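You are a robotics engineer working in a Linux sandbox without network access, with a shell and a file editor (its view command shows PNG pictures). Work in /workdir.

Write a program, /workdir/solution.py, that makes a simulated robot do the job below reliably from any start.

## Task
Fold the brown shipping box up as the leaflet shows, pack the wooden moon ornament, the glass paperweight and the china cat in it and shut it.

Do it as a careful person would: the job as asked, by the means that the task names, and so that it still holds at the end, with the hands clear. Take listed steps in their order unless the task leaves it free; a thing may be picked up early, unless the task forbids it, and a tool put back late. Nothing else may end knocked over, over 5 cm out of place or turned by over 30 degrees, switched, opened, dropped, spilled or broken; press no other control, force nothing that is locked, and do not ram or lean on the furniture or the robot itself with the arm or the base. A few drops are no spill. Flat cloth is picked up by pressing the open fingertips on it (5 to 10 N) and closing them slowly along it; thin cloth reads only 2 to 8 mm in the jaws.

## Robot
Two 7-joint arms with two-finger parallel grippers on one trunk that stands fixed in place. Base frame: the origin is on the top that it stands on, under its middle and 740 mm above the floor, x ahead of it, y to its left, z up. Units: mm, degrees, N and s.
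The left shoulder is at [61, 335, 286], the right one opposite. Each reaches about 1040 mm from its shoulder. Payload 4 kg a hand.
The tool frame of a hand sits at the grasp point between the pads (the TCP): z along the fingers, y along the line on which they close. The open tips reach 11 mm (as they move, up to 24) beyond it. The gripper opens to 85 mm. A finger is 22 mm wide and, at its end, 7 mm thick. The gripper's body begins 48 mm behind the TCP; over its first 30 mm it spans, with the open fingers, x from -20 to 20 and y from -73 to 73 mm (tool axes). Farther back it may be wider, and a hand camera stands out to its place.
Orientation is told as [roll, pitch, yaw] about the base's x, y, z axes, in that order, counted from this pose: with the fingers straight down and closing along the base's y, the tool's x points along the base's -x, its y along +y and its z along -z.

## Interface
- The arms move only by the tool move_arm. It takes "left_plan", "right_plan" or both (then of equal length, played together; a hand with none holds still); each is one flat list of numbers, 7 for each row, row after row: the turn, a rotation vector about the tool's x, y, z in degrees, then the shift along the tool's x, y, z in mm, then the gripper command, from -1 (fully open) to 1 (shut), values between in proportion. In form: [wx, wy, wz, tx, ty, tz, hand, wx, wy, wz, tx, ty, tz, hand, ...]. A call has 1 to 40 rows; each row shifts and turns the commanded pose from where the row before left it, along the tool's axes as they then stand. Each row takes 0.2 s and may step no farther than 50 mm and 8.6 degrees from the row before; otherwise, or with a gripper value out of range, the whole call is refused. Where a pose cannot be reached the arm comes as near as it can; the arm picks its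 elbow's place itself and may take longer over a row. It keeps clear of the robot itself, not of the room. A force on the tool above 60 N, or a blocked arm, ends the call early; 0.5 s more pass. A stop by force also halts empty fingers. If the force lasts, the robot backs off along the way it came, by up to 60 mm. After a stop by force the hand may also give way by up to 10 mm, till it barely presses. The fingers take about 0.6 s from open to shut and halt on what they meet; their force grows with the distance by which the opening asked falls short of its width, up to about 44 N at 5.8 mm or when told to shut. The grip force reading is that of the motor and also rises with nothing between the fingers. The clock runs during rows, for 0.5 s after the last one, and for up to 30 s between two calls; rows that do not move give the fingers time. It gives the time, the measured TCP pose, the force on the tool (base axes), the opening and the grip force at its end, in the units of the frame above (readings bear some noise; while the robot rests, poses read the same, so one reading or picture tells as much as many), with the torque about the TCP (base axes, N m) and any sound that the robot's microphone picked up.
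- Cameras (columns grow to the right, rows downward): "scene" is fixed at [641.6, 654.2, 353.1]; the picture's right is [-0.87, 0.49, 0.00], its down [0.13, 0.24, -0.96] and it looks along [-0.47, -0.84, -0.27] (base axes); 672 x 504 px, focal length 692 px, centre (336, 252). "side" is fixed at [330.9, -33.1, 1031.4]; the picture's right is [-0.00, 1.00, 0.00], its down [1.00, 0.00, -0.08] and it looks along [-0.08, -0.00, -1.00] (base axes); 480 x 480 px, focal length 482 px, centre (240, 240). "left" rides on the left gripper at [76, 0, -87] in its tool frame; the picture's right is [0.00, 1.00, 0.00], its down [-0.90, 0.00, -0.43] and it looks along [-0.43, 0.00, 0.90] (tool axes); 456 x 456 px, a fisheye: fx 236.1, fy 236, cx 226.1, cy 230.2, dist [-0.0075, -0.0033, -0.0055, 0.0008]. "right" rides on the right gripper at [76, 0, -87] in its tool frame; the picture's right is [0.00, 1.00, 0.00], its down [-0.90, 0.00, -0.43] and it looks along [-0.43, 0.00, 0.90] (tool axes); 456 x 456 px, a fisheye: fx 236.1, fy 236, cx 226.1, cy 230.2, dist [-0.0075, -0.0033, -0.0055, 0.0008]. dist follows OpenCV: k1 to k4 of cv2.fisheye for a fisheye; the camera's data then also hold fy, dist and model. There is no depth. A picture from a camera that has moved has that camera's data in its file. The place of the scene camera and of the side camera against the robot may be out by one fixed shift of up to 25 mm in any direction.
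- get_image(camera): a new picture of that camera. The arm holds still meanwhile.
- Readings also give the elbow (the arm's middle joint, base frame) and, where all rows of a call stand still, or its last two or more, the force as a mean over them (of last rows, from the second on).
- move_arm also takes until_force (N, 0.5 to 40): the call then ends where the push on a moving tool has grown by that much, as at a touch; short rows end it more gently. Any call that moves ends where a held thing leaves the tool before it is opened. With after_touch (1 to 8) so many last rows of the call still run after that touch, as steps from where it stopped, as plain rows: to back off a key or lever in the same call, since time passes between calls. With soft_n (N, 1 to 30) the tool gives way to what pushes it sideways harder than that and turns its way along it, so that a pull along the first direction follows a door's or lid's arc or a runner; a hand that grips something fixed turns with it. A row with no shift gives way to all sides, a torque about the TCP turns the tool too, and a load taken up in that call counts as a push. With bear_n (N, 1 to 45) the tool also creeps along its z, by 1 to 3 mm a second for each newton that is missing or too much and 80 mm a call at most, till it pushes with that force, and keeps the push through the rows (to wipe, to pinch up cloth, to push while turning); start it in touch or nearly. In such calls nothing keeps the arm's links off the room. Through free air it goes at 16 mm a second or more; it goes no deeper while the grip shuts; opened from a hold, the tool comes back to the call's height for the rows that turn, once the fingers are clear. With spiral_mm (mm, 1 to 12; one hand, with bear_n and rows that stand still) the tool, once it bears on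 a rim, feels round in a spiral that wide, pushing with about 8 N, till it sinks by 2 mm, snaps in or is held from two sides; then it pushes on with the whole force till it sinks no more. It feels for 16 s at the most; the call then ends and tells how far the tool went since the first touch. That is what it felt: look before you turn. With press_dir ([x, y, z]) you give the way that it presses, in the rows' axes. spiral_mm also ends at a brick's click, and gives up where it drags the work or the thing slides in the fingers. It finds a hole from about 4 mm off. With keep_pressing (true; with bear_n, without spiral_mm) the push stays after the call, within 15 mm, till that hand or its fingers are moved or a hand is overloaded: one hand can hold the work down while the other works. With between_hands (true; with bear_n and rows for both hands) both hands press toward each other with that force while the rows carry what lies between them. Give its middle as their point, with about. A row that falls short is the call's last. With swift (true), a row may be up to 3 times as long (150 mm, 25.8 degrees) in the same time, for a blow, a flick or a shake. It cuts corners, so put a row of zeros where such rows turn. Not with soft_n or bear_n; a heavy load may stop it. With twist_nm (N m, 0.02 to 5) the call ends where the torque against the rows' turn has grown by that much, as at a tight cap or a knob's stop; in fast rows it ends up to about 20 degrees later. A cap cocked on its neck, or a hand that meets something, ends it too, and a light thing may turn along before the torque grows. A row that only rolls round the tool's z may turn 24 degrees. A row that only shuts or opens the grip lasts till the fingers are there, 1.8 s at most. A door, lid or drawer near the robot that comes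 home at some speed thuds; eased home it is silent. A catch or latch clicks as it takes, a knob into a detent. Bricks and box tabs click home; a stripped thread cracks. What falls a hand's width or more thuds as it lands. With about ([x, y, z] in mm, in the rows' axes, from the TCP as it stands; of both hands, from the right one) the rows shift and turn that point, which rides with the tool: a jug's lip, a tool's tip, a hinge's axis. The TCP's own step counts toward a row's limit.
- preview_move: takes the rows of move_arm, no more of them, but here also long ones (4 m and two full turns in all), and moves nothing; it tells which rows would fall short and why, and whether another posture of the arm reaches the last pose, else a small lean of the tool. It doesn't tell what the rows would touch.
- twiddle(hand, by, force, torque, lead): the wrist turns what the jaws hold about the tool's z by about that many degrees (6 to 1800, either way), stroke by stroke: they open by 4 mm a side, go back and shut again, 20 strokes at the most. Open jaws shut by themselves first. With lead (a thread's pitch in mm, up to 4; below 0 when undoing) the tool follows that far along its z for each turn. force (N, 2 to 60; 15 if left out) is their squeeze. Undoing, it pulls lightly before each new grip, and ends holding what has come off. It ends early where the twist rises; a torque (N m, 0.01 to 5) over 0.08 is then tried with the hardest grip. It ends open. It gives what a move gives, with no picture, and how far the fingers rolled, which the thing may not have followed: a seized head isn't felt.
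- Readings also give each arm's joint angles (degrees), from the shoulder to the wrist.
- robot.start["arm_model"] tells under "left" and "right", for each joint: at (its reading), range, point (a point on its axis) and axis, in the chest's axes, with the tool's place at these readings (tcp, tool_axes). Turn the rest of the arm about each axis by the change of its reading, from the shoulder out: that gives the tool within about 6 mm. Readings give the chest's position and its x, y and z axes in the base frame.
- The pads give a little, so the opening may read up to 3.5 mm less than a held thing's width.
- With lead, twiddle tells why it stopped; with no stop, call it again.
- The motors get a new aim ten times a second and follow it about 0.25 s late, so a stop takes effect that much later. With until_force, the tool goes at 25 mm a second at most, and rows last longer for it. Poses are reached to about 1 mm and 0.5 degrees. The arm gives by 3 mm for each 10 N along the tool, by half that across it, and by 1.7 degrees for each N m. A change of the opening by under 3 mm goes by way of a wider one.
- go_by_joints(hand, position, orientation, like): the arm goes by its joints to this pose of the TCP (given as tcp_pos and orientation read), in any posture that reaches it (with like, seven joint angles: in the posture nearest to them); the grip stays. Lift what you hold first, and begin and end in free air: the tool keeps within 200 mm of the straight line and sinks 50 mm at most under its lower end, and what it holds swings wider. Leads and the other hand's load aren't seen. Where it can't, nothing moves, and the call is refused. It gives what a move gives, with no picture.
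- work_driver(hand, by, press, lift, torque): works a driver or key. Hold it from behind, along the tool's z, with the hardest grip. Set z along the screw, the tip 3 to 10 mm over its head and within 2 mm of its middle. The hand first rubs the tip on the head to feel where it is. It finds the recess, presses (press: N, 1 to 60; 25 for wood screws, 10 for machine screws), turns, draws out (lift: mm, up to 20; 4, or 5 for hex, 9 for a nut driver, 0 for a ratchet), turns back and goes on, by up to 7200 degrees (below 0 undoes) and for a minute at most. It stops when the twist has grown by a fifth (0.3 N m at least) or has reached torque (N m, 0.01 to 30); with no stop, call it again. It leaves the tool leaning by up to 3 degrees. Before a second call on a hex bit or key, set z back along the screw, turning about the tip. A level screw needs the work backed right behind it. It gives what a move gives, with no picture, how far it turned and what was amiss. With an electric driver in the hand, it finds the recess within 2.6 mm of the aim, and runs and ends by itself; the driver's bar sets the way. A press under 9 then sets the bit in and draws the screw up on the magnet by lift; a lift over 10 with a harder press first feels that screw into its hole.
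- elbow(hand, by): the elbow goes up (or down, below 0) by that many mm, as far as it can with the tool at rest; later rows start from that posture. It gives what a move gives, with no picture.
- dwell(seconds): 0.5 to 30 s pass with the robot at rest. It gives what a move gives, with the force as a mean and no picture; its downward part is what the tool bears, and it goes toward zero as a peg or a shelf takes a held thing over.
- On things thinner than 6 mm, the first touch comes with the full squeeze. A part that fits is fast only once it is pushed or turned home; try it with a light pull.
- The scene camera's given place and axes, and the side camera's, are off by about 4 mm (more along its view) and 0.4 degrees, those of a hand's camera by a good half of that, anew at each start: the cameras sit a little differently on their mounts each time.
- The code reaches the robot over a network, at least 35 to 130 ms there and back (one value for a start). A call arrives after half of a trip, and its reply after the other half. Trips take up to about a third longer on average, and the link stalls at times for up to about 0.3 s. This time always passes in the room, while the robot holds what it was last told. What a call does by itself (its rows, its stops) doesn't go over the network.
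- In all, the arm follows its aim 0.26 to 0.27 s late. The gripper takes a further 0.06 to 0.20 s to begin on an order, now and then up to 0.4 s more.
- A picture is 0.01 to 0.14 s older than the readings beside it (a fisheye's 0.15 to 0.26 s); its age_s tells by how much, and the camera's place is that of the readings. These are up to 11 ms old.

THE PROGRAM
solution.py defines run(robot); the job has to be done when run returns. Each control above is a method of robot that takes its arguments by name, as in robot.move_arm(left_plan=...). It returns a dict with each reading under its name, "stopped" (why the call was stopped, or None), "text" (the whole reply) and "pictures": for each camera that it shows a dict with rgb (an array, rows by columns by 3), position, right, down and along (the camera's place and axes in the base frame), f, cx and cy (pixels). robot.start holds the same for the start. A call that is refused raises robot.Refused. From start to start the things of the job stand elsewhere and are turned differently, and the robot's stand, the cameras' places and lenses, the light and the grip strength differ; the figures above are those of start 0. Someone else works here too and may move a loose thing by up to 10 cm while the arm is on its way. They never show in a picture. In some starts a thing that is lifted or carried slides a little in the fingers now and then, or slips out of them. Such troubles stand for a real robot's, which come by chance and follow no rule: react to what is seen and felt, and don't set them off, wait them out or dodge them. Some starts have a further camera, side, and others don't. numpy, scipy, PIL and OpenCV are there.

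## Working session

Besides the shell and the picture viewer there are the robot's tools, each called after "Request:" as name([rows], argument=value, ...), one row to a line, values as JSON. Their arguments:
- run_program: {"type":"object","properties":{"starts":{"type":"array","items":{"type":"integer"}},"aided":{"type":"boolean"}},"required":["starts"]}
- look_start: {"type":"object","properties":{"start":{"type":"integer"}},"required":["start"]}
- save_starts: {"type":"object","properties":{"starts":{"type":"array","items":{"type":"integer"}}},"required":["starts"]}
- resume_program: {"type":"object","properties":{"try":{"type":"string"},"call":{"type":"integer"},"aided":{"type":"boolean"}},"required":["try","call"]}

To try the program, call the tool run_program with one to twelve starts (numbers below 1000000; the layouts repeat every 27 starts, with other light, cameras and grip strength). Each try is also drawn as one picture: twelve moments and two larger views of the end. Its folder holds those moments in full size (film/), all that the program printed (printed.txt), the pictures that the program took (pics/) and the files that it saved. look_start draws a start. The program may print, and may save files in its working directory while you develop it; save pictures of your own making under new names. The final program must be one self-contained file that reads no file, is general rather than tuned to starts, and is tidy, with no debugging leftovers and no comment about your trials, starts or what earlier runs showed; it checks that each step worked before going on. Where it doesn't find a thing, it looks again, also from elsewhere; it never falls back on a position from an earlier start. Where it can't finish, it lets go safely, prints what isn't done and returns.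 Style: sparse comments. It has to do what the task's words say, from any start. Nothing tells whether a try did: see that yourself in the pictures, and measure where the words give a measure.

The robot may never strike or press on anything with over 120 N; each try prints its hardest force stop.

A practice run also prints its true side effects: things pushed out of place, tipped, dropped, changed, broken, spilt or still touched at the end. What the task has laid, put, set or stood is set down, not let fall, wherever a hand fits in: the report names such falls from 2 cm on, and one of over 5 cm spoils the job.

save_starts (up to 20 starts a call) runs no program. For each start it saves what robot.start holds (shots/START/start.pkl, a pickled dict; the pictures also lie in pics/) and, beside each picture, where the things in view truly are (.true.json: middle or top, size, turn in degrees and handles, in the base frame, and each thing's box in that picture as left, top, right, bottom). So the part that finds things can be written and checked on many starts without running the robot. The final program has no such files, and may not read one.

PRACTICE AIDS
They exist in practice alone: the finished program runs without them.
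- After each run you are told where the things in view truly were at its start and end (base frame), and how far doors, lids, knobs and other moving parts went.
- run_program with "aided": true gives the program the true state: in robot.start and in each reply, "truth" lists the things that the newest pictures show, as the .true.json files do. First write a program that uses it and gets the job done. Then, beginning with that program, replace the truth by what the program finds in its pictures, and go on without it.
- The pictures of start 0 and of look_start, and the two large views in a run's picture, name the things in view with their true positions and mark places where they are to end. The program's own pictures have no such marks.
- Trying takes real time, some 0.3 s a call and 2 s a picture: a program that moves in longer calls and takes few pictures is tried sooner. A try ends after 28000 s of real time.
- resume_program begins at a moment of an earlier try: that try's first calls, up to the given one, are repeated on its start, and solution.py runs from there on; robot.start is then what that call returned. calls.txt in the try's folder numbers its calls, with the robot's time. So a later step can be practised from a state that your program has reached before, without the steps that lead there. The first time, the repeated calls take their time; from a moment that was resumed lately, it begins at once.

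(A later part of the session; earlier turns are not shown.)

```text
truly, at the end (base frame, mm): brown shipping box middle [284.0, 187.0, 2.0], turned 47.0 degrees; wooden moon ornament middle [256.0, 134.0, 17.0], turned 136.0 degrees; brown shipping box inside top [283.0, 188.0, 3.0], turned 47.0 degrees; glass paperweight middle [332.0, 213.0, 19.0], turned 13.0 degrees; china cat middle [264.0, 208.0, 17.0], turned -141.0 degrees; leaflet middle [400.0, -162.0, 133.0], turned -93.0 degrees; brown shipping box wall top middle [337.0, 137.0, 47.0], turned to 79.8 degrees (shut 90.0, open 0.0); brown shipping box lid middle [280.0, 191.0, 43.0], turned to 93.4 degrees (shut 90.0, open 0.0); brown shipping box inner wall middle [335.0, 140.0, 26.0], turned to 99.2 degrees (shut 90.0, open 0.0); brown shipping box front wall middle [340.0, 135.0, 24.0], turned to 89.5 degrees (shut 90.0, open 0.0); brown shipping box lid flap middle [328.0, 145.0, 21.0], turned to 101.8 degrees (shut 90.0, open 0.0); brown shipping box right front ear middle [385.0, 188.0, 24.0], turned to 89.6 degrees (shut 90.0, open 0.0); brown shipping box right lid wing middle [347.0, 259.0, 26.0], turned to 87.7 degrees (shut 90.0, open 0.0); brown shipping box left front ear middle [289.0, 86.0, 24.0], turned to 89.6 degrees (shut 90.0, open 0.0); brown shipping box right side middle [352.0, 259.0, 24.0], turned to 90.2 degrees (shut 90.0, open 0.0); brown shipping box left lid wing middle [216.0, 120.0, 26.0], turned to 87.6 degrees (shut 90.0, open 0.0)
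truly, parts that move: brown shipping box left front ear turns from 90 (shut) to 0 (open) degrees: -0 at the start, -53.3 to 165.2 on the way, 89.6 at the end; brown shipping box left side turns from 90 (shut) to 0 (open) degrees: 0 at the start, 0 to 152.9 on the way, 89.9 at the end; brown shipping box left back ear turns from 90 (shut) to 0 (open) degrees: 0 at the start, -53.3 to 157.8 on the way, 90.3 at the end; brown shipping box left lid wing turns from 90 (shut) to 0 (open) degrees: 0 at the start, 0 to 106.9 on the way, 87.6 at the end; brown shipping box front wall turns from 90 (shut) to 0 (open) degrees: -0 at the start, -0 to 91.1 on the way, 89.5 at the end; brown shipping box wall top turns from 90 (shut) to 0 (open) degrees: -0 at the start, -0.2 to 93.5 on the way, 79.8 at the end; brown shipping box inner wall turns from 90 (shut) to 0 (open) degrees: 0 at the start, 0 to 109.4 on the way, 99.2 at the end; brown shipping box lid flap turns from 90 (shut) to 0 (open) degrees: 0 at the start, 0 to 172 on the way, 101.8 at the end
While folding the right front ear in: a pose was out of reach.
While folding the right front ear in: a pose was out of reach.
The box is folded, packed and shut.

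start 251: the program ran to its end; ended at 1318 s after 893 calls; force stops 0; side effects: none; picture: runs/087_start251/film.png
truly, at the start (base frame, mm): brown shipping box middle [30.0, 165.0, 2.0], turned 175.0 degrees; wooden moon ornament middle [168.0, -156.0, 14.0], turned -3.0 degrees; brown shipping box inside top [29.0, 163.0, 3.0], turned 175.0 degrees; glass paperweight middle [27.0, -187.0, 16.0], turned 34.0 degrees; china cat middle [242.0, -130.0, 14.0], turned -100.0 degrees; leaflet middle [376.0, 149.0, 133.0], turned -100.0 degrees; brown shipping box left side middle [151.0, 154.0, 2.0], turned to 0.0 degrees (shut 90.0, open 0.0); brown shipping box left front ear middle [160.0, 255.0, 2.0], turned to -0.0 degrees (shut 90.0, open 0.0); brown shipping box left back ear middle [142.0, 56.0, 2.0], turned to 0.0 degrees (shut 90.0, open 0.0); leaflet middle [424.0, -610.0, 133.0], turned -90.0 degrees
truly, at the end (base frame, mm): brown shipping box middle [234.0, -182.0, 2.0], turned 138.0 degrees; wooden moon ornament middle [286.0, -210.0, 17.0], turned -42.0 degrees; brown shipping box inside top [233.0, -183.0, 3.0], turned 138.0 degrees; glass paperweight middle [203.0, -132.0, 19.0], turned -33.0 degrees; china cat middle [211.0, -204.0, 17.0], turned 124.0 degrees; leaflet middle [376.0, 149.0, 133.0], turned -100.0 degrees; brown shipping box wall top middle [283.0, -127.0, 47.0], turned to 89.1 degrees (shut 90.0, open 0.0); brown shipping box lid middle [230.0, -186.0, 43.0], turned to 94.0 degrees (shut 90.0, open 0.0); brown shipping box left front ear middle [335.0, -175.0, 24.0], turned to 89.6 degrees (shut 90.0, open 0.0); brown shipping box inner wall middle [281.0, -130.0, 25.0], turned to 90.0 degrees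 (shut 90.0, open 0.0); brown shipping box front wall middle [286.0, -125.0, 24.0], turned to 89.3 degrees (shut 90.0, open 0.0); brown shipping box left lid wing middle [302.0, -249.0, 26.0], turned to 87.7 degrees (shut 90.0, open 0.0); brown shipping box lid flap middle [275.0, -136.0, 22.0], turned to 98.6 degrees (shut 90.0, open 0.0); brown shipping box left side middle [307.0, -248.0, 24.0], turned to 90.4 degrees (shut 90.0, open 0.0); brown shipping box right front ear middle [231.0, -80.0, 24.0], turned to 89.6 degrees (shut 90.0, open 0.0); brown shipping box left back ear middle [239.0, -285.0, 24.0], turned to 89.5 degrees (shut 90.0, open 0.0)
truly, parts that move: brown shipping box left side turns from 90 (shut) to 0 (open) degrees: 0 at the start, 0 to 153.5 on the way, 90.4 at the end; brown shipping box left front ear turns from 90 (shut) to 0 (open) degrees: -0 at the start, -55.3 to 171.1 on the way, 89.6 at the end; brown shipping box left back ear turns from 90 (shut) to 0 (open) degrees: 0 at the start, -55.3 to 150.7 on the way, 89.5 at the end; brown shipping box left lid wing turns from 90 (shut) to 0 (open) degrees: 0 at the start, 0 to 108.7 on the way, 87.7 at the end; brown shipping box lid flap turns from 90 (shut) to 0 (open) degrees: 0 at the start, 0 to 172 on the way, 98.6 at the end; brown shipping box lid turns from 90 (shut) to 0 (open) degrees: 0 at the start, -0.8 to 94 on the way, 94 at the end; brown shipping box back wall turns from 90 (shut) to 0 (open) degrees: -0 at the start, -0.2 to 89 on the way, 88.8 at the end; brown shipping box right lid wing turns from 90 (shut) to 0 (open) degrees: 0 at the start, 0 to 103.7 on the way, 87.6 at the end
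The box is folded, packed and shut.
```

View /workdir/runs/087_start247/film.png

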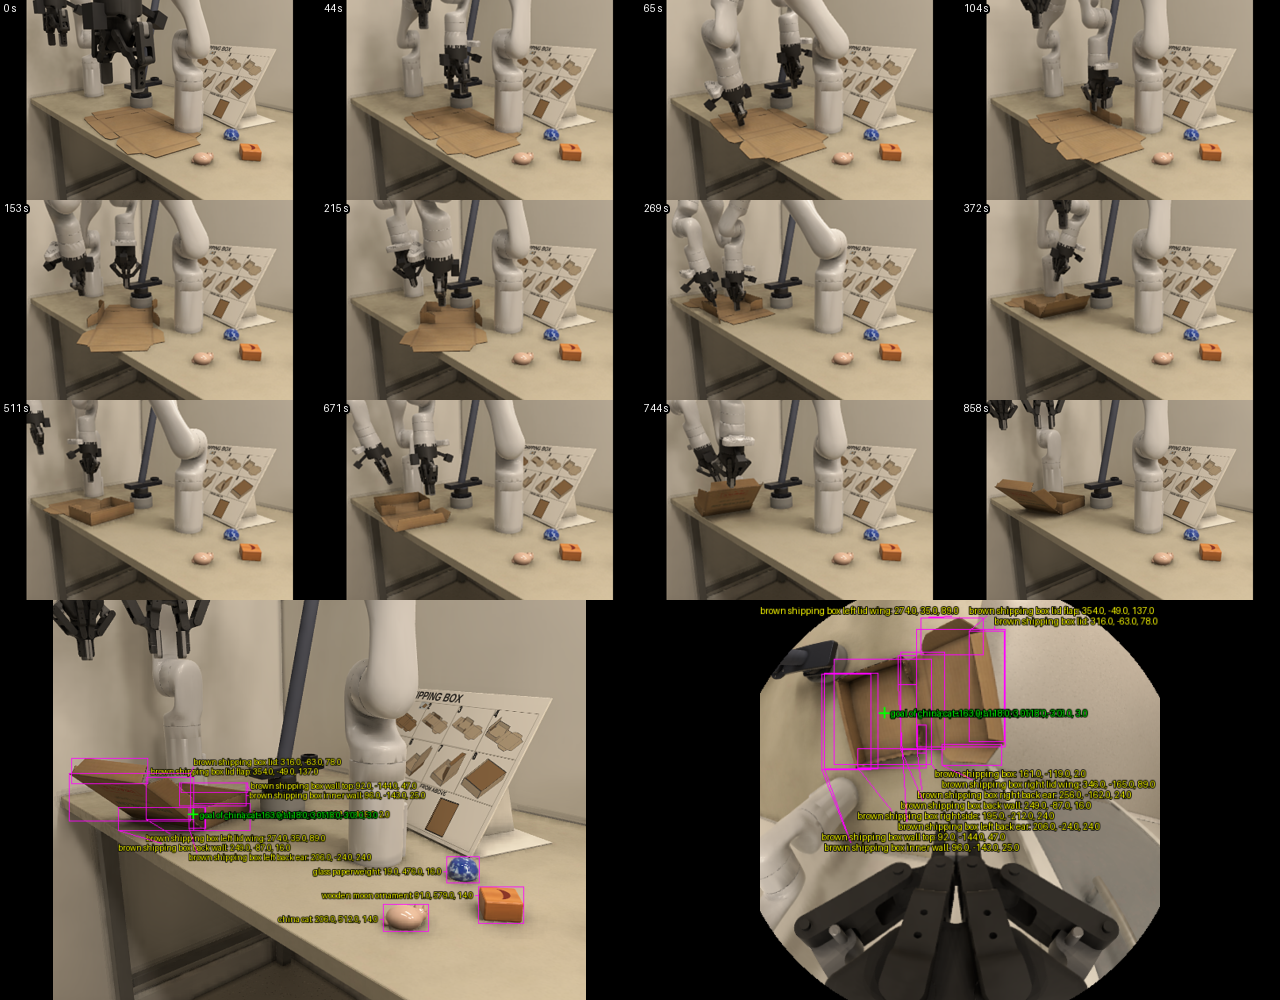

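View /workdir/runs/087_start245/film.png

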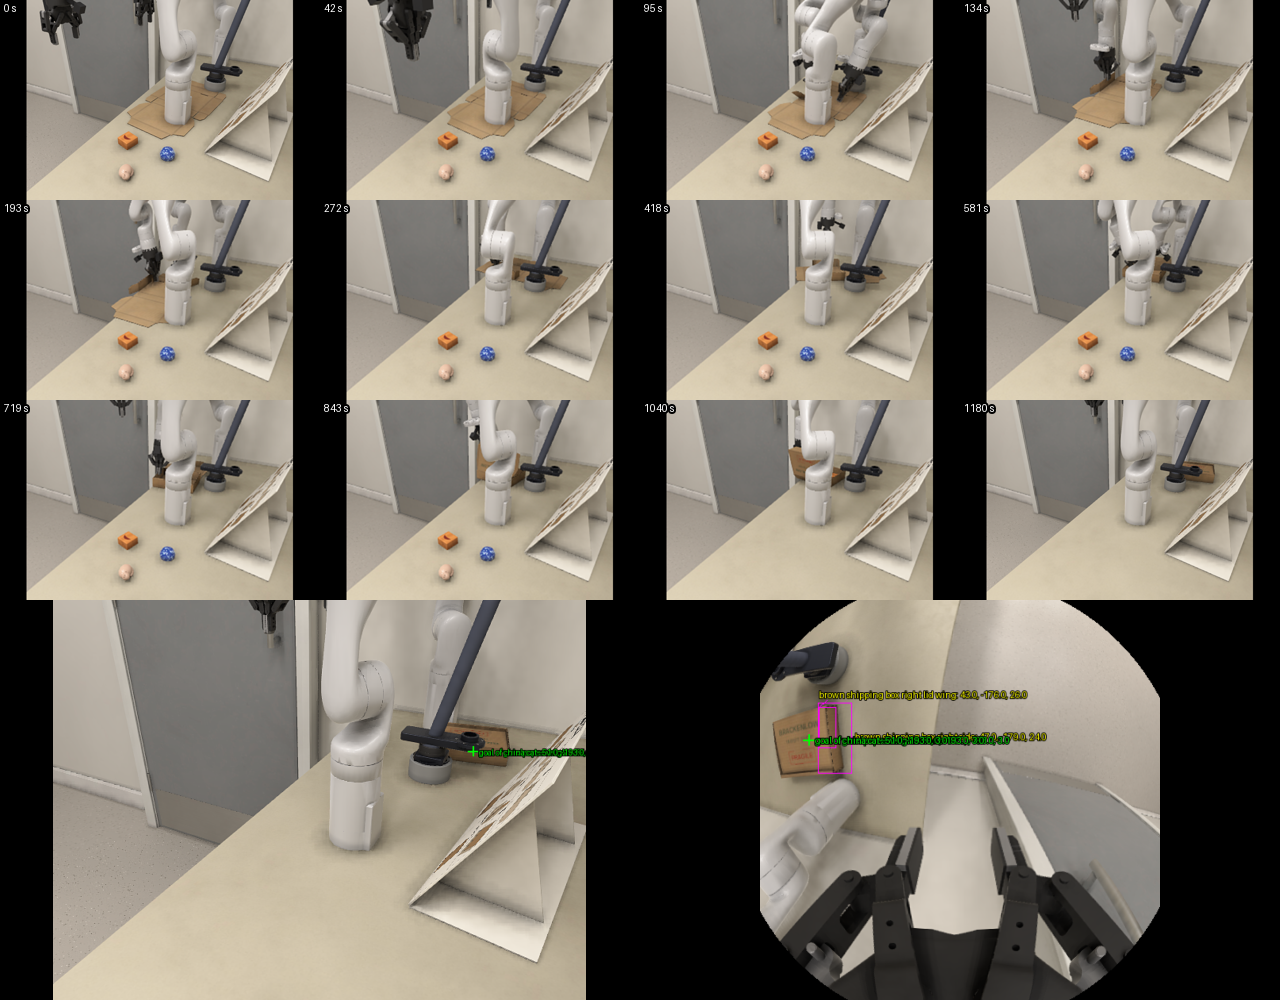

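```bash
cd /workdir; cat src/f_plan.py
```

```text
# Planning

AMPLE, LEAST = 20, -9
BEYOND_FINGERS = np.r_[2:5, 7:17]
CELL = vec(20, 20, 10)
GRID = np.stack(np.meshgrid(np.arange(-60., 481, 20), np.arange(-520., 521, 20), np.arange(0., 360, 10), indexing='ij'), -1)
PLACES, MOVES = GRID.reshape(-1, 3), np.r_[np.diag(CELL), -np.diag(CELL)]


def cell_of(places):
    index = np.rint((places - PLACES[0]) / CELL).astype(int)
    return np.ravel_multi_index(np.moveaxis(index, -1, 0), GRID.shape[:3], mode=('clip', 'clip', 'wrap'))


def on_grid(place):
    return (PLACES[0, :2] <= place[:2]).all() and (place[:2] <= PLACES[-1, :2]).all()


def styles(**choices):
    """All combinations of the choices, each of which maps its values to what they cost."""
    return [SimpleNamespace(**dict(zip(choices, values)), cost=sum(choices[key][v] for key, v in zip(choices, values)))
            for values in product(*choices.values())]


def leans(*sizes):
    return {(0, 0): 0} | {tuple(toward(angle, size)): size * size / 200 for size in sizes for angle in range(0, 360, 45)}


def tilts(*sizes):
    return {0: 0} | {sign * size: size * size / 90 for size in sizes for sign in (1, -1)}


def any_yaw(spacing):
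    return dict.fromkeys(range(0, 360, spacing), 0)


class Role:
    """The ways that one hand may take its part in a step, each as key poses in the box's frame."""

    def __init__(self, ways, path, card=(), gap=0, with_box=True, bears=False):
        p, axes = stacked([stacked(path(way)) for way in ways])
        centres, radii = hand_at(p, axes, gap)
        near = np.arange(len(radii)) if bears else BEYOND_FINGERS
        clear = np.full(len(ways), 99.)
        if len(card):
            clear = (cKDTree(card).query(centres[..., near, :])[0] - radii[near]).min((1, 2)) + 16
        keep = np.flatnonzero(clear > min(22 if bears else 14, clear.max() - 4))
        self.ways, self.p, self.axes = [ways[k] for k in keep], p[keep], axes[keep]
        self.gap, self.with_box, self.bears, self.limits = gap, with_box, bears, {1: AMPLE, -1: AMPLE}
        self.costs = np.array([way.cost for way in self.ways]) + np.maximum(AMPLE - clear[keep], 0) / 4

    def rate(self, side, box, room, arm=None):
        """Each way's margin, cost and spheres with this arm."""
        p, axes = (box.point(self.p), box.axes @ self.axes) if self.with_box else (self.p, self.axes)
        margins, centres, radii = room.margin(side, p, axes, self.gap)
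        costs = self.costs
        if self.bears:
            margins = np.minimum(margins, room.on_table(tip_of((p, axes))[..., 0]) - 20)
        if arm:
            costs = costs + norm(p[:, 0] - arm.aim[0]) / 300 + np.linalg.norm(axes[:, 0] - arm.aim[1], axis=(1, 2)) / 3
        return SimpleNamespace(margins=np.minimum(margins.min(1), self.limits[side]), costs=costs, centres=centres, radii=radii)


def parking(side):
    return [reach_to((x, side * y, 330), side * yaw) for x, y, yaw in
            ((370, 200, -60), (340, 290, -45), (370, 420, -45), (130, 660, 0), (470, 260, -90))]


PARKED = {side: Role(styles(spot=dict(enumerate([0, 0, 1, 2, 2]))), lambda way: [parking(side)[way.spot]], with_box=False)
          for side in (1, -1)}


def arrange(step, box, room, arms=None):
    """The best choice of arms and ways for a step with the box where it is."""
    best = SimpleNamespace(score=-999, margin=-999)
    for side in (1, -1):
        work = step.work.rate(side, box, room, arms and arms[side])
        if (work.margins - work.costs).max() < max(best.score, -45):
            best.score = max(best.score, min(-45, work.margins.max()) - 20)
            continue
        role = step.help or PARKED[-side]
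        helper = role.rate(-side, box, room, arms and arms[-side])
        margins = np.minimum(np.minimum(work.margins[:, None], helper.margins), step.hands_apart)
        costs = work.costs[:, None] + helper.costs
        order = np.argsort(costs - margins, axis=None)[:96]
        for batch in np.array_split(order, max(1, len(order) // 8)):
            w, h = np.unravel_index(batch, costs.shape)
            if (margins - costs)[w[0], h[0]] <= best.score:
                break
            gaps = arms_apart(work.centres[w][:, :, None], work.radii, helper.centres[h][:, None], helper.radii).min((1, 2))
            least = np.minimum(margins[w, h], gaps)
            k = (least - costs[w, h]).argmax()
            if least[k] - costs[w[k], h[k]] > best.score:
                best = SimpleNamespace(score=least[k] - costs[w[k], h[k]], margin=least[k], side=side,
                                       work=step.work.ways[w[k]], help=role.ways[h[k]])
    return best


def at_places(points, places):
    return np.swapaxes((places * (1, 1, 0))[..., None] + np.tensordot(turn(UP, places[:, 2]), points, (-1, -1)), 1, 2)


def offset(a, b):
    """From place a to place b, turning the short way round."""
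    change = b - a
    return np.concatenate([change[..., :2], wrap(change[..., 2:])], -1)


def setting(step, box, room):
    """How much room the card itself has for a step, and how well the table bears it."""
    clear = room.distance(box.point(step.swept)).min(initial=99) + 2
    return min(clear, room.on_table(box.point(step.footing)[:, 0]).min())


def leeway(patches, places, room, gaps=None):
    """How much room these parts of the card have with the box at each of these places. Flat card passes under the trunk."""
    if gaps is None:
        gaps = 2 * room.on_table(at_places(vec((0, 0, 0), (0, 70, 0)), places)[..., 0]).min(1) - 140
    for patch in patches:
        standing = patch[:, 2] > 8
        for points, field in (patch[~standing], room.from_things), (patch[standing], room.distance):
            hopeful = np.flatnonzero(gaps > -20)
            for part in np.array_split(hopeful, len(hopeful) // 8000 + 1) if len(points) and len(hopeful) else ():
                gaps[part] = np.minimum(gaps[part], field(at_places(points, places[part])).min(1))
    return gaps


class Slides:
    """The places to which the box can slide, and the ways there. Only by a standing wall can it be turned."""

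    def __init__(self, box, room):
        self.box, self.patches, self.free = box, box.moved((0, 0, 0)).patches(), vec(1, 1, len(box.raised()) > 0)
        places = np.vstack([box.place, PLACES if self.free[2] else PLACES[PLACES[:, 2] == 0] + box.yaw * UP])
        gaps = leeway(self.patches, places, room)
        self.gap = gaps[0]
        keep = self.enough(places, gaps)
        self.places, self.tree = places[keep], cKDTree(self.cells(places[keep]), boxsize=(360, 360, 36))
        links = self.tree.sparse_distance_matrix(self.tree, 1.8, output_type='coo_matrix')
        links.data = (links.data + .01) * (1 + np.maximum(24 - gaps[keep][links.col], 0) / 12)
        self.lengths, self.previous = dijkstra(links, indices=0, return_predecessors=True)

    @staticmethod
    def cells(places):
        return (places / CELL + 360) % (360, 360, 36)

    def enough(self, places, gaps):
        return gaps >= np.minimum(9, self.gap - 2 + 3 * norm(offset(self.box.place, places) / CELL))

    def nearest(self, place):
        return self.tree.query(self.cells(place))[1]

    def way_to(self, place):
        way, k = [self.box.place + (place - self.box.place) * self.free], self.nearest(place)
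        while (k := self.previous[k]) > 0:
            way.append(self.places[k])
        way = np.array([self.box.place, *reversed(way)])
        way[:, 2] = np.unwrap(way[:, 2], period=360)
        return way if self.lengths[self.nearest(place)] < np.inf else None


class Outlook:
    """Rates places for the box by the steps to come, so that it isn't folded into a corner that it can't slide out of."""
    GOOD, HOPELESS = 7, 90

    def __init__(self, room):
        self.room, self.scores, self.gaps, self.maps, self.lacks, self.finds = room, {}, {}, {}, {}, []
        self.order = np.random.default_rng(0).permutation(len(PLACES))
        self.floor = leeway(Box(0, 0, 0).patches()[:1], PLACES, room)

    def prospect(self, step, place):
        key = step, *place
        if key not in self.scores:
            box = Frame(*place)
            margin = setting(step, box, self.room)
            failures = sum(norm(offset(vec(*place), other) / CELL) < 3 for other in step.failed_at)
            score = margin - 60 if margin < LEAST else min(margin, arrange(step, box, self.room).score)
            self.scores[key] = score - 10 * max(failures - 1, 0)
        return self.scores[key]

    def regions(self, step, groups):
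        """Numbers the regions of the grid within which the box can slide once this is done first of the steps to come.

        The second map also numbers the places at their borders.
        """
        others = tuple(other for other in groups[0] if other is not step)
        if (step, others) not in self.maps:
            free = self.floor > 11
            undone = {name: other.before.angles[name] for other in others for name in other.result}
            for patch in step.after.folded(undone).patches():
                if patch.tobytes() not in self.gaps:
                    self.gaps[patch.tobytes()] = leeway([patch], PLACES, self.room, self.floor.copy())
                free &= self.gaps[patch.tobytes()] > 11
            free = free.reshape(GRID.shape[:3])
            labels, count = ndimage.label(np.dstack([free, free[..., :1]]), np.ones((3, 3, 3)))
            seams = np.zeros((count + 1, count + 1))
            seams[labels[..., 0], labels[..., -1]] = 1
            labels = connected_components(seams)[1][labels[..., :-1]]
            bordered = np.where(free, labels, ndimage.maximum_filter(labels, 3, mode='wrap'))
            self.maps[step, others] = labels.ravel(), bordered.ravel()
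        return self.maps[step, others]

    def best(self, step, cells):
        """The best prospect found for a step among these places of the grid, starting from those that suit other steps."""
        found, budget = {}, 120
        for k in [k for k in self.finds[::-1] if cells[k]] + list(self.order[cells[self.order]][:1500]):
            found[k] = self.prospect(step, PLACES[k])
            budget -= 1 if found[k] > LEAST - 60 else .05
            if found[k] >= self.GOOD or budget < 0:
                break
        for seeds in 5, 4, 3, 2, 1, 1, 1:
            if max(found.values()) < self.GOOD:
                tops = PLACES[sorted(found, key=found.get)[-seeds:]]
                found |= {k: self.prospect(step, PLACES[k]) for k in cell_of(tops[:, None] + MOVES).ravel() if cells[k]}
        top = max(found, key=found.get)
        self.finds = [k for k in self.finds if k != top] + [top] * int(found[top] > LEAST)
        return found[top]

    def want(self, score):
        return max(0, self.GOOD - score, self.GOOD - 2 * score) + self.HOPELESS * (score < LEAST)

    def lack(self, groups, cells, limit):
        """The least room that the steps will lack in all, up to a limit, with the box free to slide among these places."""
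        least = limit if groups else 0
        for step in groups[0] if groups else ():
            regions = self.regions(step, groups)[1]
            sizes = np.bincount(regions[cells & (regions > 0)], minlength=1)
            for region in np.argsort(-sizes)[:3]:
                if sizes[region] and least > 1:
                    want = self.want(self.best(step, cells & (regions == region)))
                    if want < least - 1:
                        least = min(least, want + self.lack_after(groups, step, region, least - want))
        return least

    def lack_after(self, groups, step, region, limit):
        others = tuple(other for other in groups[0] if other is not step)
        lack, bound = self.lacks.get((step, others, region), (0, 0))
        if bound <= lack < limit:
            cells = (self.regions(step, groups)[0] == region) & (region > 0)
            lack = self.lack([others] * bool(others) + groups[1:], cells, limit)
            self.lacks[step, others, region] = lack, limit
        return lack

    def lack_from(self, groups, step, place, limit):
        """What a step lacks at a place and the later ones will then lack, up to a limit."""
        want = self.want(self.prospect(step, place))
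        if want < limit:
            want += self.lack_after(groups, step, self.regions(step, groups)[1][cell_of(place)], limit - want)
        return min(want, limit)

    def targets(self, groups, slides, limit):
        """Places and what is lacking from there on, best first: good for one of the next steps, and for many after it."""
        values, lacks = {}, {}

        def rate(places):
            places = np.array([place for place in places if tuple(place) not in values and on_grid(place)]).reshape(-1, 3)
            for place in places[slides.enough(places, leeway(slides.patches, places, self.room))] if len(places) else ():
                length = slides.lengths[slides.nearest(place)]
                if length < np.inf:
                    lacks[tuple(place)] = lack = min(self.lack_from(groups, step, place, limit) for step in groups[0])
                    scores = (score for group in groups
                              for score in sorted((self.prospect(step, place) for step in group), reverse=True))
                    least = next(scores)
                    values[tuple(place)] = 2 * min(least, 16) - 4 * lack - length
                    while least > 0 and lack < limit:
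                        least = min(least, next(scores, 0))
                        values[tuple(place)] += np.clip(least, 0, 14)
            return sorted(values, key=values.get, reverse=True)

        reached = np.flatnonzero(slides.lengths < np.inf)
        order = reached[np.argsort(np.random.default_rng(0).random(len(reached)) * (slides.lengths[reached] + 6))]
        known = [place for (step, *place), score in self.scores.items() if step in groups[0] and score > LEAST]
        known = [slides.box.place + (place - slides.box.place) * slides.free for place in [*known[-150:], *PLACES[self.finds]]]
        ranked = rate([*known, *slides.places[order[:150]]])
        for seeds, size in ((5, 1), (4, 1), (3, 1), (2, 1), (2, .5), (1, .5), (1, .25)):
            ranked = rate([seed + move * slides.free * size for seed in ranked[:seeds] for move in MOVES])
        return [(vec(*place), lacks[place]) for place in ranked]


def as_state(side, pose):
    """A pose as fingertip position, yaw and lean, with the yaw counted the way the wrist can turn."""
    yaw, lean = yaw_and_lean(pose[1])
    outward = bearing(pose[0] - WRIST * pose[1][:, 2] - SHOULDERS[side])
    return np.r_[tip_of(pose), outward + wrap(yaw - outward), lean]


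def as_poses(states):
    axes = down(states[..., 3], states[..., 4:])
    return states[..., :3] - axes @ TIP, axes


def route(side, start, goal, gap, room, card, other, load=False):
    """A free way for one arm, as poses at short steps, or None. A load is kept low."""
    a, b = as_state(side, start), as_state(side, goal)
    floor, tree = min(a[2], b[2]), cKDTree(card) if len(card) else None
    pace = vec(45, 45, 40, 8, 8, 8)

    def rate(ways):
        progress = np.linspace(0, 1, 11)[:, None] * np.diff(ways, axis=1)[:, :, None]
        states = (ways[:, :-1, None] + progress).reshape(len(ways), -1, 6)
        p, axes = as_poses(states)
        margins, centres, radii = room.margin(side, p, axes, gap)
        margins = np.minimum(margins, arms_apart(centres, radii, *other))
        if load:
            centres, radii = np.concatenate([p[:, :, None], centres], 2), np.r_[26, radii]
            margins = np.minimum(margins, room.distance(p) - 30)
        if tree:
            margins = np.minimum(margins, (tree.query(centres[:, :, :17], distance_upper_bound=90)[0] - radii[:17]).min(-1))
        from_ends = [margins[:, k, None] - 1 + norm((states - end) / pace) * 6 for k, end in ((0, a), (-1, b))]
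        wanted = np.minimum(np.minimum(*from_ends), 14 if load else 22)
        lack = np.maximum(wanted - margins, 0)
        rows = (np.abs(np.diff(ways, axis=1)) / pace).max(-1).sum(1)
        fit = (margins > np.minimum(wanted, 8) - 4).all(1)
        return rows + 2 * lack.max(1) + 3 * lack.mean(1) + 100 * ~fit + load * states[..., 2].mean(1) / 3, fit

    ways = []
    for height, bulge in product((0, 70, 130, 200, 270, 340), (None, 270, 340, 420)):
        first, last = (np.r_[end[:2], max(end[2], height), end[3:]] for end in (a, b))
        middle = (first + last) / 2
        if bulge:
            headings = [bearing(end[:3] - SHOULDERS[side]) for end in (a, b)]
            middle[:2] = SHOULDERS[side][:2] + toward(np.mean(headings), bulge)
        ways.append([a, first, middle, last, b])
    ways, chance = np.array(ways), np.random.default_rng(0)
    costs, fit = rate(ways)
    for attempt in range(14):
        order = costs.argsort()[:6]
        ways, costs, fit = ways[order], costs[order], fit[order]
        if fit[0] and attempt >= (5 if load else 0):
            break
        tried = np.repeat(ways, 12, 0)
        nudges = chance.normal(size=(len(tried), 3, 6)) * chance.uniform(.1, 1.5, (len(tried), 3, 1))
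        tried[:, 1:-1] += nudges * pace * (1, 1, 1, 2, .8, .8)
        tried[:, 1:-1, 2], tried[..., 4:] = np.maximum(tried[:, 1:-1, 2], floor), np.clip(tried[..., 4:], -50, 50)
        ways, (costs, fit) = np.vstack([ways, tried]), (np.r_[old, new] for old, new in zip((costs, fit), rate(tried)))
    if not fit[costs.argmin()]:
        return None
    way = ways[costs.argmin()]
    states = [np.linspace(u, v, int((np.abs(v - u) / pace).max()) + 2)[1:] for u, v in zip(way, way[1:]) if norm(v - u) > 1]
    return between(start, list(zip(*as_poses(np.vstack(states))))) if states else [goal]
```

```bash
cd /workdir; cat src/h_job.py
```

```text
class Slide(Step):
    """Slides the box through these places: by a standing wall, or else by pressing on the flat blank."""

    def __init__(self, box, places):
        self.box, self.places = box, places
        walls = {(s * (99 + 35 * cosd(box.angles['side' + tag])), y): abs(y) / 30 for s, tag in ((1, '+'), (-1, '-'))
                 for y in (0, 35, -35) if 68 < box.angles['side' + tag] < 112}
        if box.angles['inner'] > 80:
            walls |= {(x, -73): abs(x) / 40 for x in (0, 50, -50)}
        self.pinch, self.gap = bool(walls), 28 if walls else WIDE
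        ways = styles(spot=walls or {(0, 0): .5, (0, 50): 0, (0, -50): 1, (0, 190): 3},
                      turn=any_yaw(180 if walls else 90), lean=tilts(15, 30, 42))
        self.work = Role(ways, self.path, gap=self.gap, with_box=False, bears=not walls)

    def poses(self, way, places):
        yaw = way.turn + 90 * (self.pinch and way.spot[1] != -73)
        z, end = (33 + abs(way.lean) / 7, TIP) if self.pinch else (3 + abs(way.lean) / 5.5, OPEN_TIP)
        pose = reach_to((*way.spot, z), yaw, toward(yaw, way.lean), end=end)
        return [Frame(*place).pose(pose) for place in places]

    def path(self, way):
        poses = self.poses(way, [*self.places[:-1:2], self.places[-1]])
        return [raised_to(poses[0], HOVER), *poses, raised_to(poses[-1], HOVER)]

    def motion(self, job, arm, way):
        start, *path = self.poses(way, [job.box.place, *self.places[1:]])
        if self.pinch:
            job.move(arm, raised_to(start, 62), step=25, rest=1)
            if job.move(arm, start, step=5, until_force=5):
                raise Trouble('a finger came down on the wall')
            job.grip(arm, 0)
            if arm.gap > 1:
                job.move(arm, *path, step=15, spin=5.1)
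                job.box = job.box.moved(self.places[-1])
            job.grip(arm, self.gap)
        else:
            job.touch(arm, start)
            job.press(arm, 7)
            job.press(arm, 7, between(arm.aim, [shifted(arm.aim, pose[0] - start[0]) for pose in path], 15))
            job.box = job.box.moved((*self.places[-1, :2], job.box.yaw))


# The job

class Job(Hands):
    """Keeps track of the room, the box and the ornaments, and sees the steps through."""

    def __init__(self, robot):
        super().__init__(robot)
        self.room, self.ornaments, self.views = Room(), ornaments(), []
        self.box = self.former = self.outlook = None

    def note(self, *a, **k):
        pass

    def travel(self, goals):
        """Takes the hands to these poses by free ways, parking them first if they are in each other's way."""
        legs = [(arm, pose) for arm, pose in goals.items() if norm(pose[0] - arm.aim[0]) + norm(twist(pose[1], arm.aim[1])) > 2]
        for arm in self.arms.values():
            self.raise_elbow(arm)
        if not legs:
            return
        idle = [arm for arm in self.arms.values() if not arm.pressing and not arm.carrying]
        asides = [[(arm, spot)] for arm in idle for spot in parking(arm.side)]
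        asides += [[(arm, parking(arm.side)[k]) for arm in arms] for k in (1, 0, 2) for arms in (idle, idle[::-1])]
        orders = [legs, legs[::-1]][:len(legs)]
        orders += [aside + sorted(goals.items(), key=lambda leg: leg[0] is aside[0][0]) for aside in asides if aside]
        for least, order in product((12, LEAST - 6)[len(goals) - 1:], orders):
            paths = self.routes(order, least)
            if paths and self.follow(paths):
                return
        raise Trouble('there is no free way for the hands')

    def routes(self, legs, least):
        """The paths for these moves, one after another, given the least gap between the arms at the end."""
        poses, spheres = {arm: arm.aim for arm in self.arms.values()}, {arm: arm.spheres() for arm in self.arms.values()}
        card, paths = self.box.raised() if self.box else (), []
        for k, (arm, pose) in enumerate(legs, 1):
            gap, other = arm.gap if arm.carrying else max(arm.opening, arm.gap), spheres[self.arms[-arm.side]]
            margin, *there = self.room.margin(arm.side, *pose, gap)
            if margin < LEAST - 6 or arms_apart(*there, *other) < (least if k == len(legs) else 12):
                return None
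            paths.append((arm, route(arm.side, poses[arm], pose, gap, self.room, card, other, arm.carrying)))
            if not paths[-1][1]:
                return None
            poses[arm], spheres[arm] = pose, there
        return paths

    def follow(self, paths):
        """Plays the paths, two of them at once where the arms stay well apart. Returns whether they could be followed."""
        if len(paths) == 2 and paths[0][0] is not paths[1][0]:
            count = max(len(path) for _, path in paths)
            spheres = [arm_at(arm.side, *stacked(path + path[-1:] * (count - len(path))), max(arm.gap, arm.opening))[:2]
                       for arm, path in paths]
            if arms_apart(*spheres[0], *spheres[1]).min() > 18:
                self.walk(dict(paths))
        return all(self.walk({arm: path}) for arm, path in paths)

    def walk(self, paths):
        """Uses the paths up in stretches, which are short where an elbow is near a wall. Returns whether they were in reach."""
        while paths := {arm: path for arm, path in paths.items() if path}:
            elbows = np.vstack([elbow_of(arm_at(arm.side, *stacked(path[:14]), 0)[0]) for arm, path in paths.items()])
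            count = int(np.clip((self.room.from_things(elbows).min() - 65) / 8, 3, 14))
            stretches = {arm: between(arm.aim, path[:count]) for arm, path in paths.items()}
            if not self.reaches(stretches):
                return False
            self.play(stretches, rest=1)
            for arm, path in paths.items():
                del path[:count]
                self.raise_elbow(arm)
        return True

    def clear_of(self, arm, poses):
        """A parking place for the other hand that leaves this arm free at these poses."""
        rated = PARKED[-arm.side].rate(-arm.side, None, self.room, self.arms[-arm.side])
        gaps = arms_apart(rated.centres, rated.radii, *arm_at(arm.side, *stacked(poses), WIDE)[:2]).min(1)
        return parking(-arm.side)[(np.minimum(rated.margins, gaps - 20) - rated.costs).argmax()]

    def hold(self, arm, pose, force):
        """Presses the box down and sees where that has left it."""
        if abs(self.touch(arm, self.box.pose(pose), above=12) - 1) > 8:
            raise Trouble('the holding hand met something unexpected')
        self.press(arm, force)
        if self.locate(self.look()) > 25:
            raise Trouble('the box has shifted')

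    def put_down(self, arm):
        """Takes whatever a hand still carries back to where it stood, and opens."""
        if arm.carrying and arm.gap > 25:
            with suppress(Trouble):
                self.travel({arm: arm.source})
            self.move(arm, shifted(arm.aim, (2 - tip_of(arm.aim)[2]) * UP), step=5, until_force=3)
        arm.carrying = False
        self.grip(arm, min(arm.gap + 14, WIDE))

    def views_from(self, arm, pose):
        if self.room.margin(arm.side, *pose, arm.gap)[0] > 25:
            try:
                self.travel({arm: pose})
            except Trouble:
                return
            yield self.look(arm)

    def survey(self):
        """Finds the blank and the ornaments, learns the cameras' mounts from the blank and maps the room."""
        for arm in self.arms.values():
            arm.opening = 0
        self.play({arm: between(arm.aim, [raised_to(arm.aim, 330)]) for arm in self.arms.values()})
        views, match = [], 0
        for k, (x, y, yaw) in enumerate(((370, 200, 0), (330, 150, -90), (300, 110, -170), (430, 150, -130), (380, 290, -130))):
            if k < 3 or match < .55:
                self.travel({arm: reach_to((x, y * side, 330), yaw * side) for side, arm in self.arms.items()})
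                views += self.look()
            if k >= 2 and match < .55:
                learn_colours(views[2:])
                match, self.box = find_box(views, Box(0, 0, 0))
        if match < .4:
            raise Trouble('the flat box is nowhere in sight')
        learn_colours(views, self.box)
        self.box = fit_box(views, self.box, {}, calibrate=True)[0]
        self.take_stock(views)
        side = 1 if cosd(self.box.yaw) > 0 else -1
        for x, y, yaw in ((370, 420, -90), (130, 660, 0)):
            views += next(self.views_from(self.arms[side], reach_to((x, y * side, 330), yaw * side)), [])
        self.box = fit_box(views, self.box, {}, calibrate=True, reaches=(5, 4))[0]
        self.take_stock(views)

    def take_stock(self, views):
        for ornament in self.ornaments:
            match, place = find_ornament(views, ornament, self.box, self.off_the_card)
            ornament.place = fit_ornament(views, ornament, place)[1] if match > .25 else None
        self.room.map(views, self.box, [ornament.place.origin for ornament in self.ornaments if ornament.place])

    def off_the_card(self, points):
        return np.abs((self.box.local(points)[..., :2] - (0, 65)) / (130, 230)).max(-1) > 1

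    def update_room(self, but=None):
        self.room.set_loose([ornament.place.origin for ornament in self.ornaments
                             if ornament.place and not ornament.packed_at and ornament is not but])

    def sight(self, ornament, views):
        """Updates an ornament's place from views that should show it; it may have been moved or dropped."""
        last = ornament.place
        share, ornament.place = fit_ornament(views, ornament, last)
        if share < .55:
            match, place = find_ornament(views, ornament, self.box, lambda points: norm(points - last.origin) < 170)
            share, ornament.place = fit_ornament(views, ornament, place) if match > .2 else (0, None)
        self.note('sight', name=ornament.name, share=share, place=ornament.place)
        if share < .4:
            ornament.place = None
        return ornament.place

    def search(self, ornament):
        lookouts = (330, 150, -90), (300, 110, -170), (370, 420, -90), (130, 660, 0), (370, 420, 170)
        for (x, y, yaw), side in product(lookouts, self.arms):
            for views in self.views_from(self.arms[side], reach_to((x, y * side, 330), yaw * side)):
                match, place = find_ornament(views, ornament, self.box)
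                if match > .4:
                    ornament.place = fit_ornament(views, ornament, place)[1]
                    return ornament.place
        raise Trouble(f'the {ornament.name} is nowhere in sight')

    def locate(self, views, far=False):
        """Fits the box to new views. Returns how far it is from where it was thought to be."""
        before, self.former, self.views = self.box, self.box.place, views
        loose = {name: 5 for name, angle in before.angles.items() if abs(angle) > 3}
        box, share = fit_box(views, before, loose)
        if share < .5 or far:
            other, better = fit_box(views, find_box(views, before, before.yaw + np.arange(-36, 37, 3))[1], loose)
            box, share = (other, better) if better > share + .05 else (box, share)
        self.note('locate', box=box, share=share)
        if share < .25:
            raise Trouble('the box is not where it was')
        self.box = box
        return norm((box.place - before.place) * (1, 1, 2))

    def choose(self, options):
        """Which of these sets of crease angles the last views agree with best. The box takes it on.

        A fit of the wrong shape pulls the place off, so the place before the last fit is tried too.
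        """
        boxes = [self.box.folded(angles).moved(place) for angles in options for place in (self.box.place, self.former)]
        scores = [sum(view.agreement(box) for view in self.views)
                  - sum(abs(angle - self.box.angles[name]) for name, angle in box.angles.items()) for box in boxes]
        self.note('choose', scores=np.array(scores) - max(scores))
        self.box = boxes[np.argmax(scores)]
        self.locate(self.views)
        return np.argmax(scores) // 2

    def measure(self, panel, angles):
        self.choose([{panel: angle} for angle in (self.box.angles[panel], *angles)])
        return self.box.angles[panel]

    def begin(self, plan, work, help, opening):
        """Brings the hands to where their courses start. Returns whether the arms can follow these."""
        worker, helper = self.arms[plan.side], self.arms[-plan.side]
        courses = {helper: help or [parking(-plan.side)[plan.help.spot]], worker: work}
        worker.opening, helper.opening = opening, 0
        self.travel({arm: course[0] for arm, course in courses.items()})
        if self.locate(self.look()) > 15:
            raise Trouble('the box was moved')
        return self.reaches({arm: between(arm.aim, course) for arm, course in courses.items()})

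    def lift_hands(self, first):
        """Lets go and lifts one hand after the other, slanting away from the other arm if that is in the way."""
        for arm in self.arms.values():
            if arm.carrying or not arm.pressing and arm.gap > 1.1 * arm.opening + 1:
                self.put_down(arm)
        for side, slant in product((first, -first), (0, 45)):
            arm = self.arms[side]
            if arm.pressing or tip_of(arm.aim)[2] < HOVER - 15:
                away = unit((arm.aim[0] - self.arms[-side].aim[0]) * (1, 1, 0))
                with suppress(Trouble):
                    self.lift(arm, HOVER, slant * away)

    def slide_toward(self, place):
        """Slides the box as far toward a place as one hand can take it in one go."""
        way = Slides(self.box, self.room).way_to(place)
        if way is None:
            return False
        counts = sorted({max(2, round(len(way) * share)) for share in (1, .8, .6, .4, .2, 0)}, reverse=True)
        legs = [Slide(self.box, way[:count]) for count in counts]
        for wanted in (8, LEAST):
            for slide in legs:
                plan = arrange(slide, self.box, self.room, self.arms)
                if plan.margin > wanted and self.begin(plan, slide.path(plan.work), [], slide.gap):
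                    self.note('slide', place=place, stop=slide.places[-1], plan=plan)
                    slide.motion(self, self.arms[plan.side], plan.work)
                    self.lift(self.arms[plan.side], HOVER + 50)
                    self.locate(self.look(), far=True)
                    return True
        return False

    def spare_spot(self, ornament):
        """A free spot within easy reach, as far from the middle of the table as it needs to be."""
        spots = vec(*product(range(int(self.room.rear) + 70, int(self.room.front) - 70, 30), range(-720, 721, 30), [8]))
        place = ornament.place or self.search(ornament)
        self.update_room(ornament)
        free = np.minimum(self.room.distance(spots), cKDTree(self.box.cloud()).query(spots)[0])
        reach = np.max([self.room.margin(side, *stacked([reach_to(spot, yaw) for spot in spots]), WIDE)[0]
                        for side in self.arms for yaw in (-90, 0, 90, 180)], 0)
        self.update_room()
        value = np.minimum(norm(spots - (200, 0, 0)), 520) - norm(spots - place.origin) / 5
        return spots[(value + 10 * (np.minimum(free, 65) + np.minimum(reach, AMPLE))).argmax(), :2]

    def take_measure(self, groups, limit):
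        """Where the box can slide, and the least room that the steps will lack if the best is made of that."""
        if not self.outlook:
            for step in sum(groups, []):
                step.consider(self)
            self.outlook = Outlook(self.room)
        slides = Slides(self.box, self.room)
        cells = np.bincount(cell_of(slides.places[slides.lengths < np.inf]), minlength=len(PLACES)) > 0
        return slides, self.outlook.lack(groups, cells, limit)

    def clear_the_way(self, groups):
        """Sets the ornaments aside if they stand where the folding needs the room."""
        near = [thing for thing in self.ornaments if thing.place and norm(thing.place.origin - 200 * X) < 440]
        if near and self.take_measure(groups, 2)[1] >= 2:
            for thing in sorted(near, key=lambda thing: -norm(thing.place.origin)):
                for _ in range(3):
                    if self.worked(lambda: SetAside(thing, self.spare_spot(thing)).attempt(self)):
                        break

    def make_room(self, groups):
        """Picks the next step, sliding the box to a better place first if it needs one."""
        def here():
            return min((self.outlook.lack_from(groups, step, self.box.place, limit),
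                        -self.outlook.prospect(step, self.box.place), k) for k, step in enumerate(groups[0]))

        slides, least = self.take_measure(groups, 4 * Outlook.HOPELESS)
        limit = least + 40
        options = self.outlook.targets(groups, slides, limit)[:4] if here()[0] > least + 5 else []
        self.note('options', step=groups[0][0].name, least=least, now=here()[0], best=options[:1])
        for place, lack in options:
            count = 0
            while here()[0] > lack + 2.5 and count < 7 and self.slide_toward(place):
                count += 1
                if norm(offset(self.box.place, place) * slides.free * (1, 1, 2)) < 6:
                    break
            if count:
                break
        return groups[0][here()[2]]

    def worked(self, action):
        """Whether an action worked. After any trouble the robot looks again."""
        try:
            return action()
        except Trouble as trouble:
            print(f'Looking again, as {trouble}.')
            self.recover()
            return False

    def advance(self, groups):
        """One go at one of the next steps, which is taken off the list if it has worked."""
        step = self.make_room(groups)
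        if self.worked(lambda: step.attempt(self)):
            groups[0].remove(step)
            groups[:] = filter(None, groups)
            return True
        step.failed_at += (self.box.place,)
        if len(step.failed_at) > 1:
            self.outlook = None
        if step.set_back(self):
            groups.insert(0, [step.former])
        return False

    def work_through(self, groups):
        self.clear_the_way(groups)
        failures = Counter()
        while groups:
            step = groups[0][0]
            failures[step] += not self.worked(lambda: self.advance(groups))
            if failures[step] == 8:
                raise Trouble('repeated tries failed')

    def withdraw(self):
        self.lift_hands(1 if self.arms[-1].pressing else -1)
        self.travel({arm: reach_to((330, 170 * side, 330), -100 * side) for side, arm in self.arms.items()})

    def recover(self):
        try:
            self.withdraw()
            self.locate(self.look(), far=True)
        except Trouble as trouble:
            print(f'While looking again: {trouble}.')


def run(robot):
    job, groups = Job(robot), None
    try:
        job.survey()
        groups = all_steps(job.ornaments)
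        job.work_through(groups)
        print('The box is folded, packed and shut.')
    except Trouble as trouble:
        left = ', '.join(step.name for group in groups for step in group) if groups else 'the whole job'
        print(f'Stopped, as {trouble}. Not done: {left}.')
    try:
        job.withdraw()
    except Trouble as trouble:
        print(f'The hands could not be drawn back, as {trouble}.')
```

```bash
cd /workdir; sed -n 1,95p src/g_steps.py; grep -n "^class " src/g_steps.py
```

```text
# The steps

HOVER = 110


def holding(spots, card):
    ways = styles(spot=spots, yaw=any_yaw(90), lean=leans(20))
    return Role(ways, lambda way: [reach_to((*way.spot, z), way.yaw, way.lean) for z in (HOVER, 3)], card, bears=True)


class Step:
    """A step of the job. The working hand makes the fold while the other holds the box down.

    Subclasses give the name, the crease angles that result, the ways of each hand and the motion.
    """
    result, help, press, hold_height, gap, hover = {}, None, 42, 3, 0, HOVER
    former, finished, failed_at = None, False, ()
    footing = np.array([(x, y, 0) for x in (-60, 60) for y in (-50, 50)], float)

    def prepare(self, before):
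        """Works out the card's shapes during the step, from its shape before."""
        self.before, self.after = before, before.folded(self.result)
        inside = vec(*product(range(-80, 81, 40), (-60, 0, 60), [10]))
        clouds = np.array([shape.cloud() for shape in (before, *self.shapes())])
        rising = clouds[:, clouds[..., 2].max(0) > 8].reshape(-1, 3)
        self.swept = np.unique(np.vstack([inside, np.maximum(rising, (-999, -999, 10))]), axis=0)

    def shapes(self):
        return [self.before, self.after]

    def card_except(self, *names):
        return self.before.folded(dict.fromkeys(names, 0)).raised()

    @cached_property
    def hands_apart(self):
        if not self.help:
            return AMPLE
        (work, a), (helper, b) = (hand_at(role.p, role.axes, role.gap) for role in (self.work, self.help))
        return np.array([apart(way[:, None, None], a, helper, b).min((0, 2)) for way in work])

    def courses(self, plan):
        """The key poses of the two hands, in the box's frame."""
        path, held = self.path(plan.work), self.help and self.hold_pose(plan.help)
        return [raised_to(path[0], self.hover), *path], [raised_to(held, HOVER), shifted(held, -15 * UP)] if held else []

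    def hold_pose(self, way):
        return reach_to((*way.spot, self.hold_height), way.yaw, way.lean)

    def consider(self, job):
        """Takes in whatever else than the box the step depends on."""

    def attempt(self, job):
        """One go at the step. Returns whether the pictures then show it done."""
        plan = arrange(self, job.box, job.room, job.arms)
        job.note('plan', step=self.name, plan=plan)
        if min(plan.margin, setting(self, job.box, job.room)) < LEAST:
            raise Trouble('there is no room for it')
        self.work.costs[self.work.ways.index(plan.work)] += 4
        if not job.begin(plan, *([job.box.pose(pose) for pose in course] for course in self.courses(plan)), self.gap):
            raise Trouble('the arms would not reach')
        self.finished = False
        try:
            self.perform(job, plan)
            job.box, self.finished = job.box.folded(self.result), True
        except Trouble as trouble:
            print(f'While {self.name}: {trouble}.')
        job.lift_hands(plan.side)
        job.locate(job.look())
        return self.done(job)

    def set_back(self, job):
        """After a failure, whether the step that this one builds on has come undone."""
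        return self.former and not self.former.done(job)

    def perform(self, job, plan):
        worker, helper = job.arms[plan.side], job.arms[-plan.side]
        if self.help:
            job.hold(helper, self.hold_pose(plan.help), self.press)
        self.motion(job, worker, plan.work)

    def role(self, ways, card):
        def whole(path):
            return [raised_to(path[0], self.hover), *path, raised_to(path[-1], HOVER)]

        return Role(ways, lambda way: whole(self.path(way)), card, self.gap)


class Crease(Step):
    """Catches a flat panel by its edge, lifts it and bends it far enough to stay at its angle."""

    def __init__(self, name, panel, middle, width, offsets, bend, rest, spots):
        self.name, self.panel, self.width, self.bend, self.offsets, self.spots = name, panel, width, bend, offsets, spots
        self.result = self.at(rest)
        self.frame = Frame(*middle, bearing(vec(*PANELS[panel][2])))
        self.footing = self.frame.point([(-100, 0, 0), *((width + 28, along, 0) for along in offsets)])
11:class Step:
88:class Crease(Step):
165:class Ear(Step):
238:class FrontUp(Step):
297:class RollOver(Step):
348:class LockFront(RollOver):
404:class LiftLid(Step):
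455:class BackUp(LiftLid):
488:class Carry(Step):
598:class SetAside(Carry):
612:class Pack(Carry):
635:class Preclose(Step):
680:class TuckWings(Step):
745:class Shut(Step):
```

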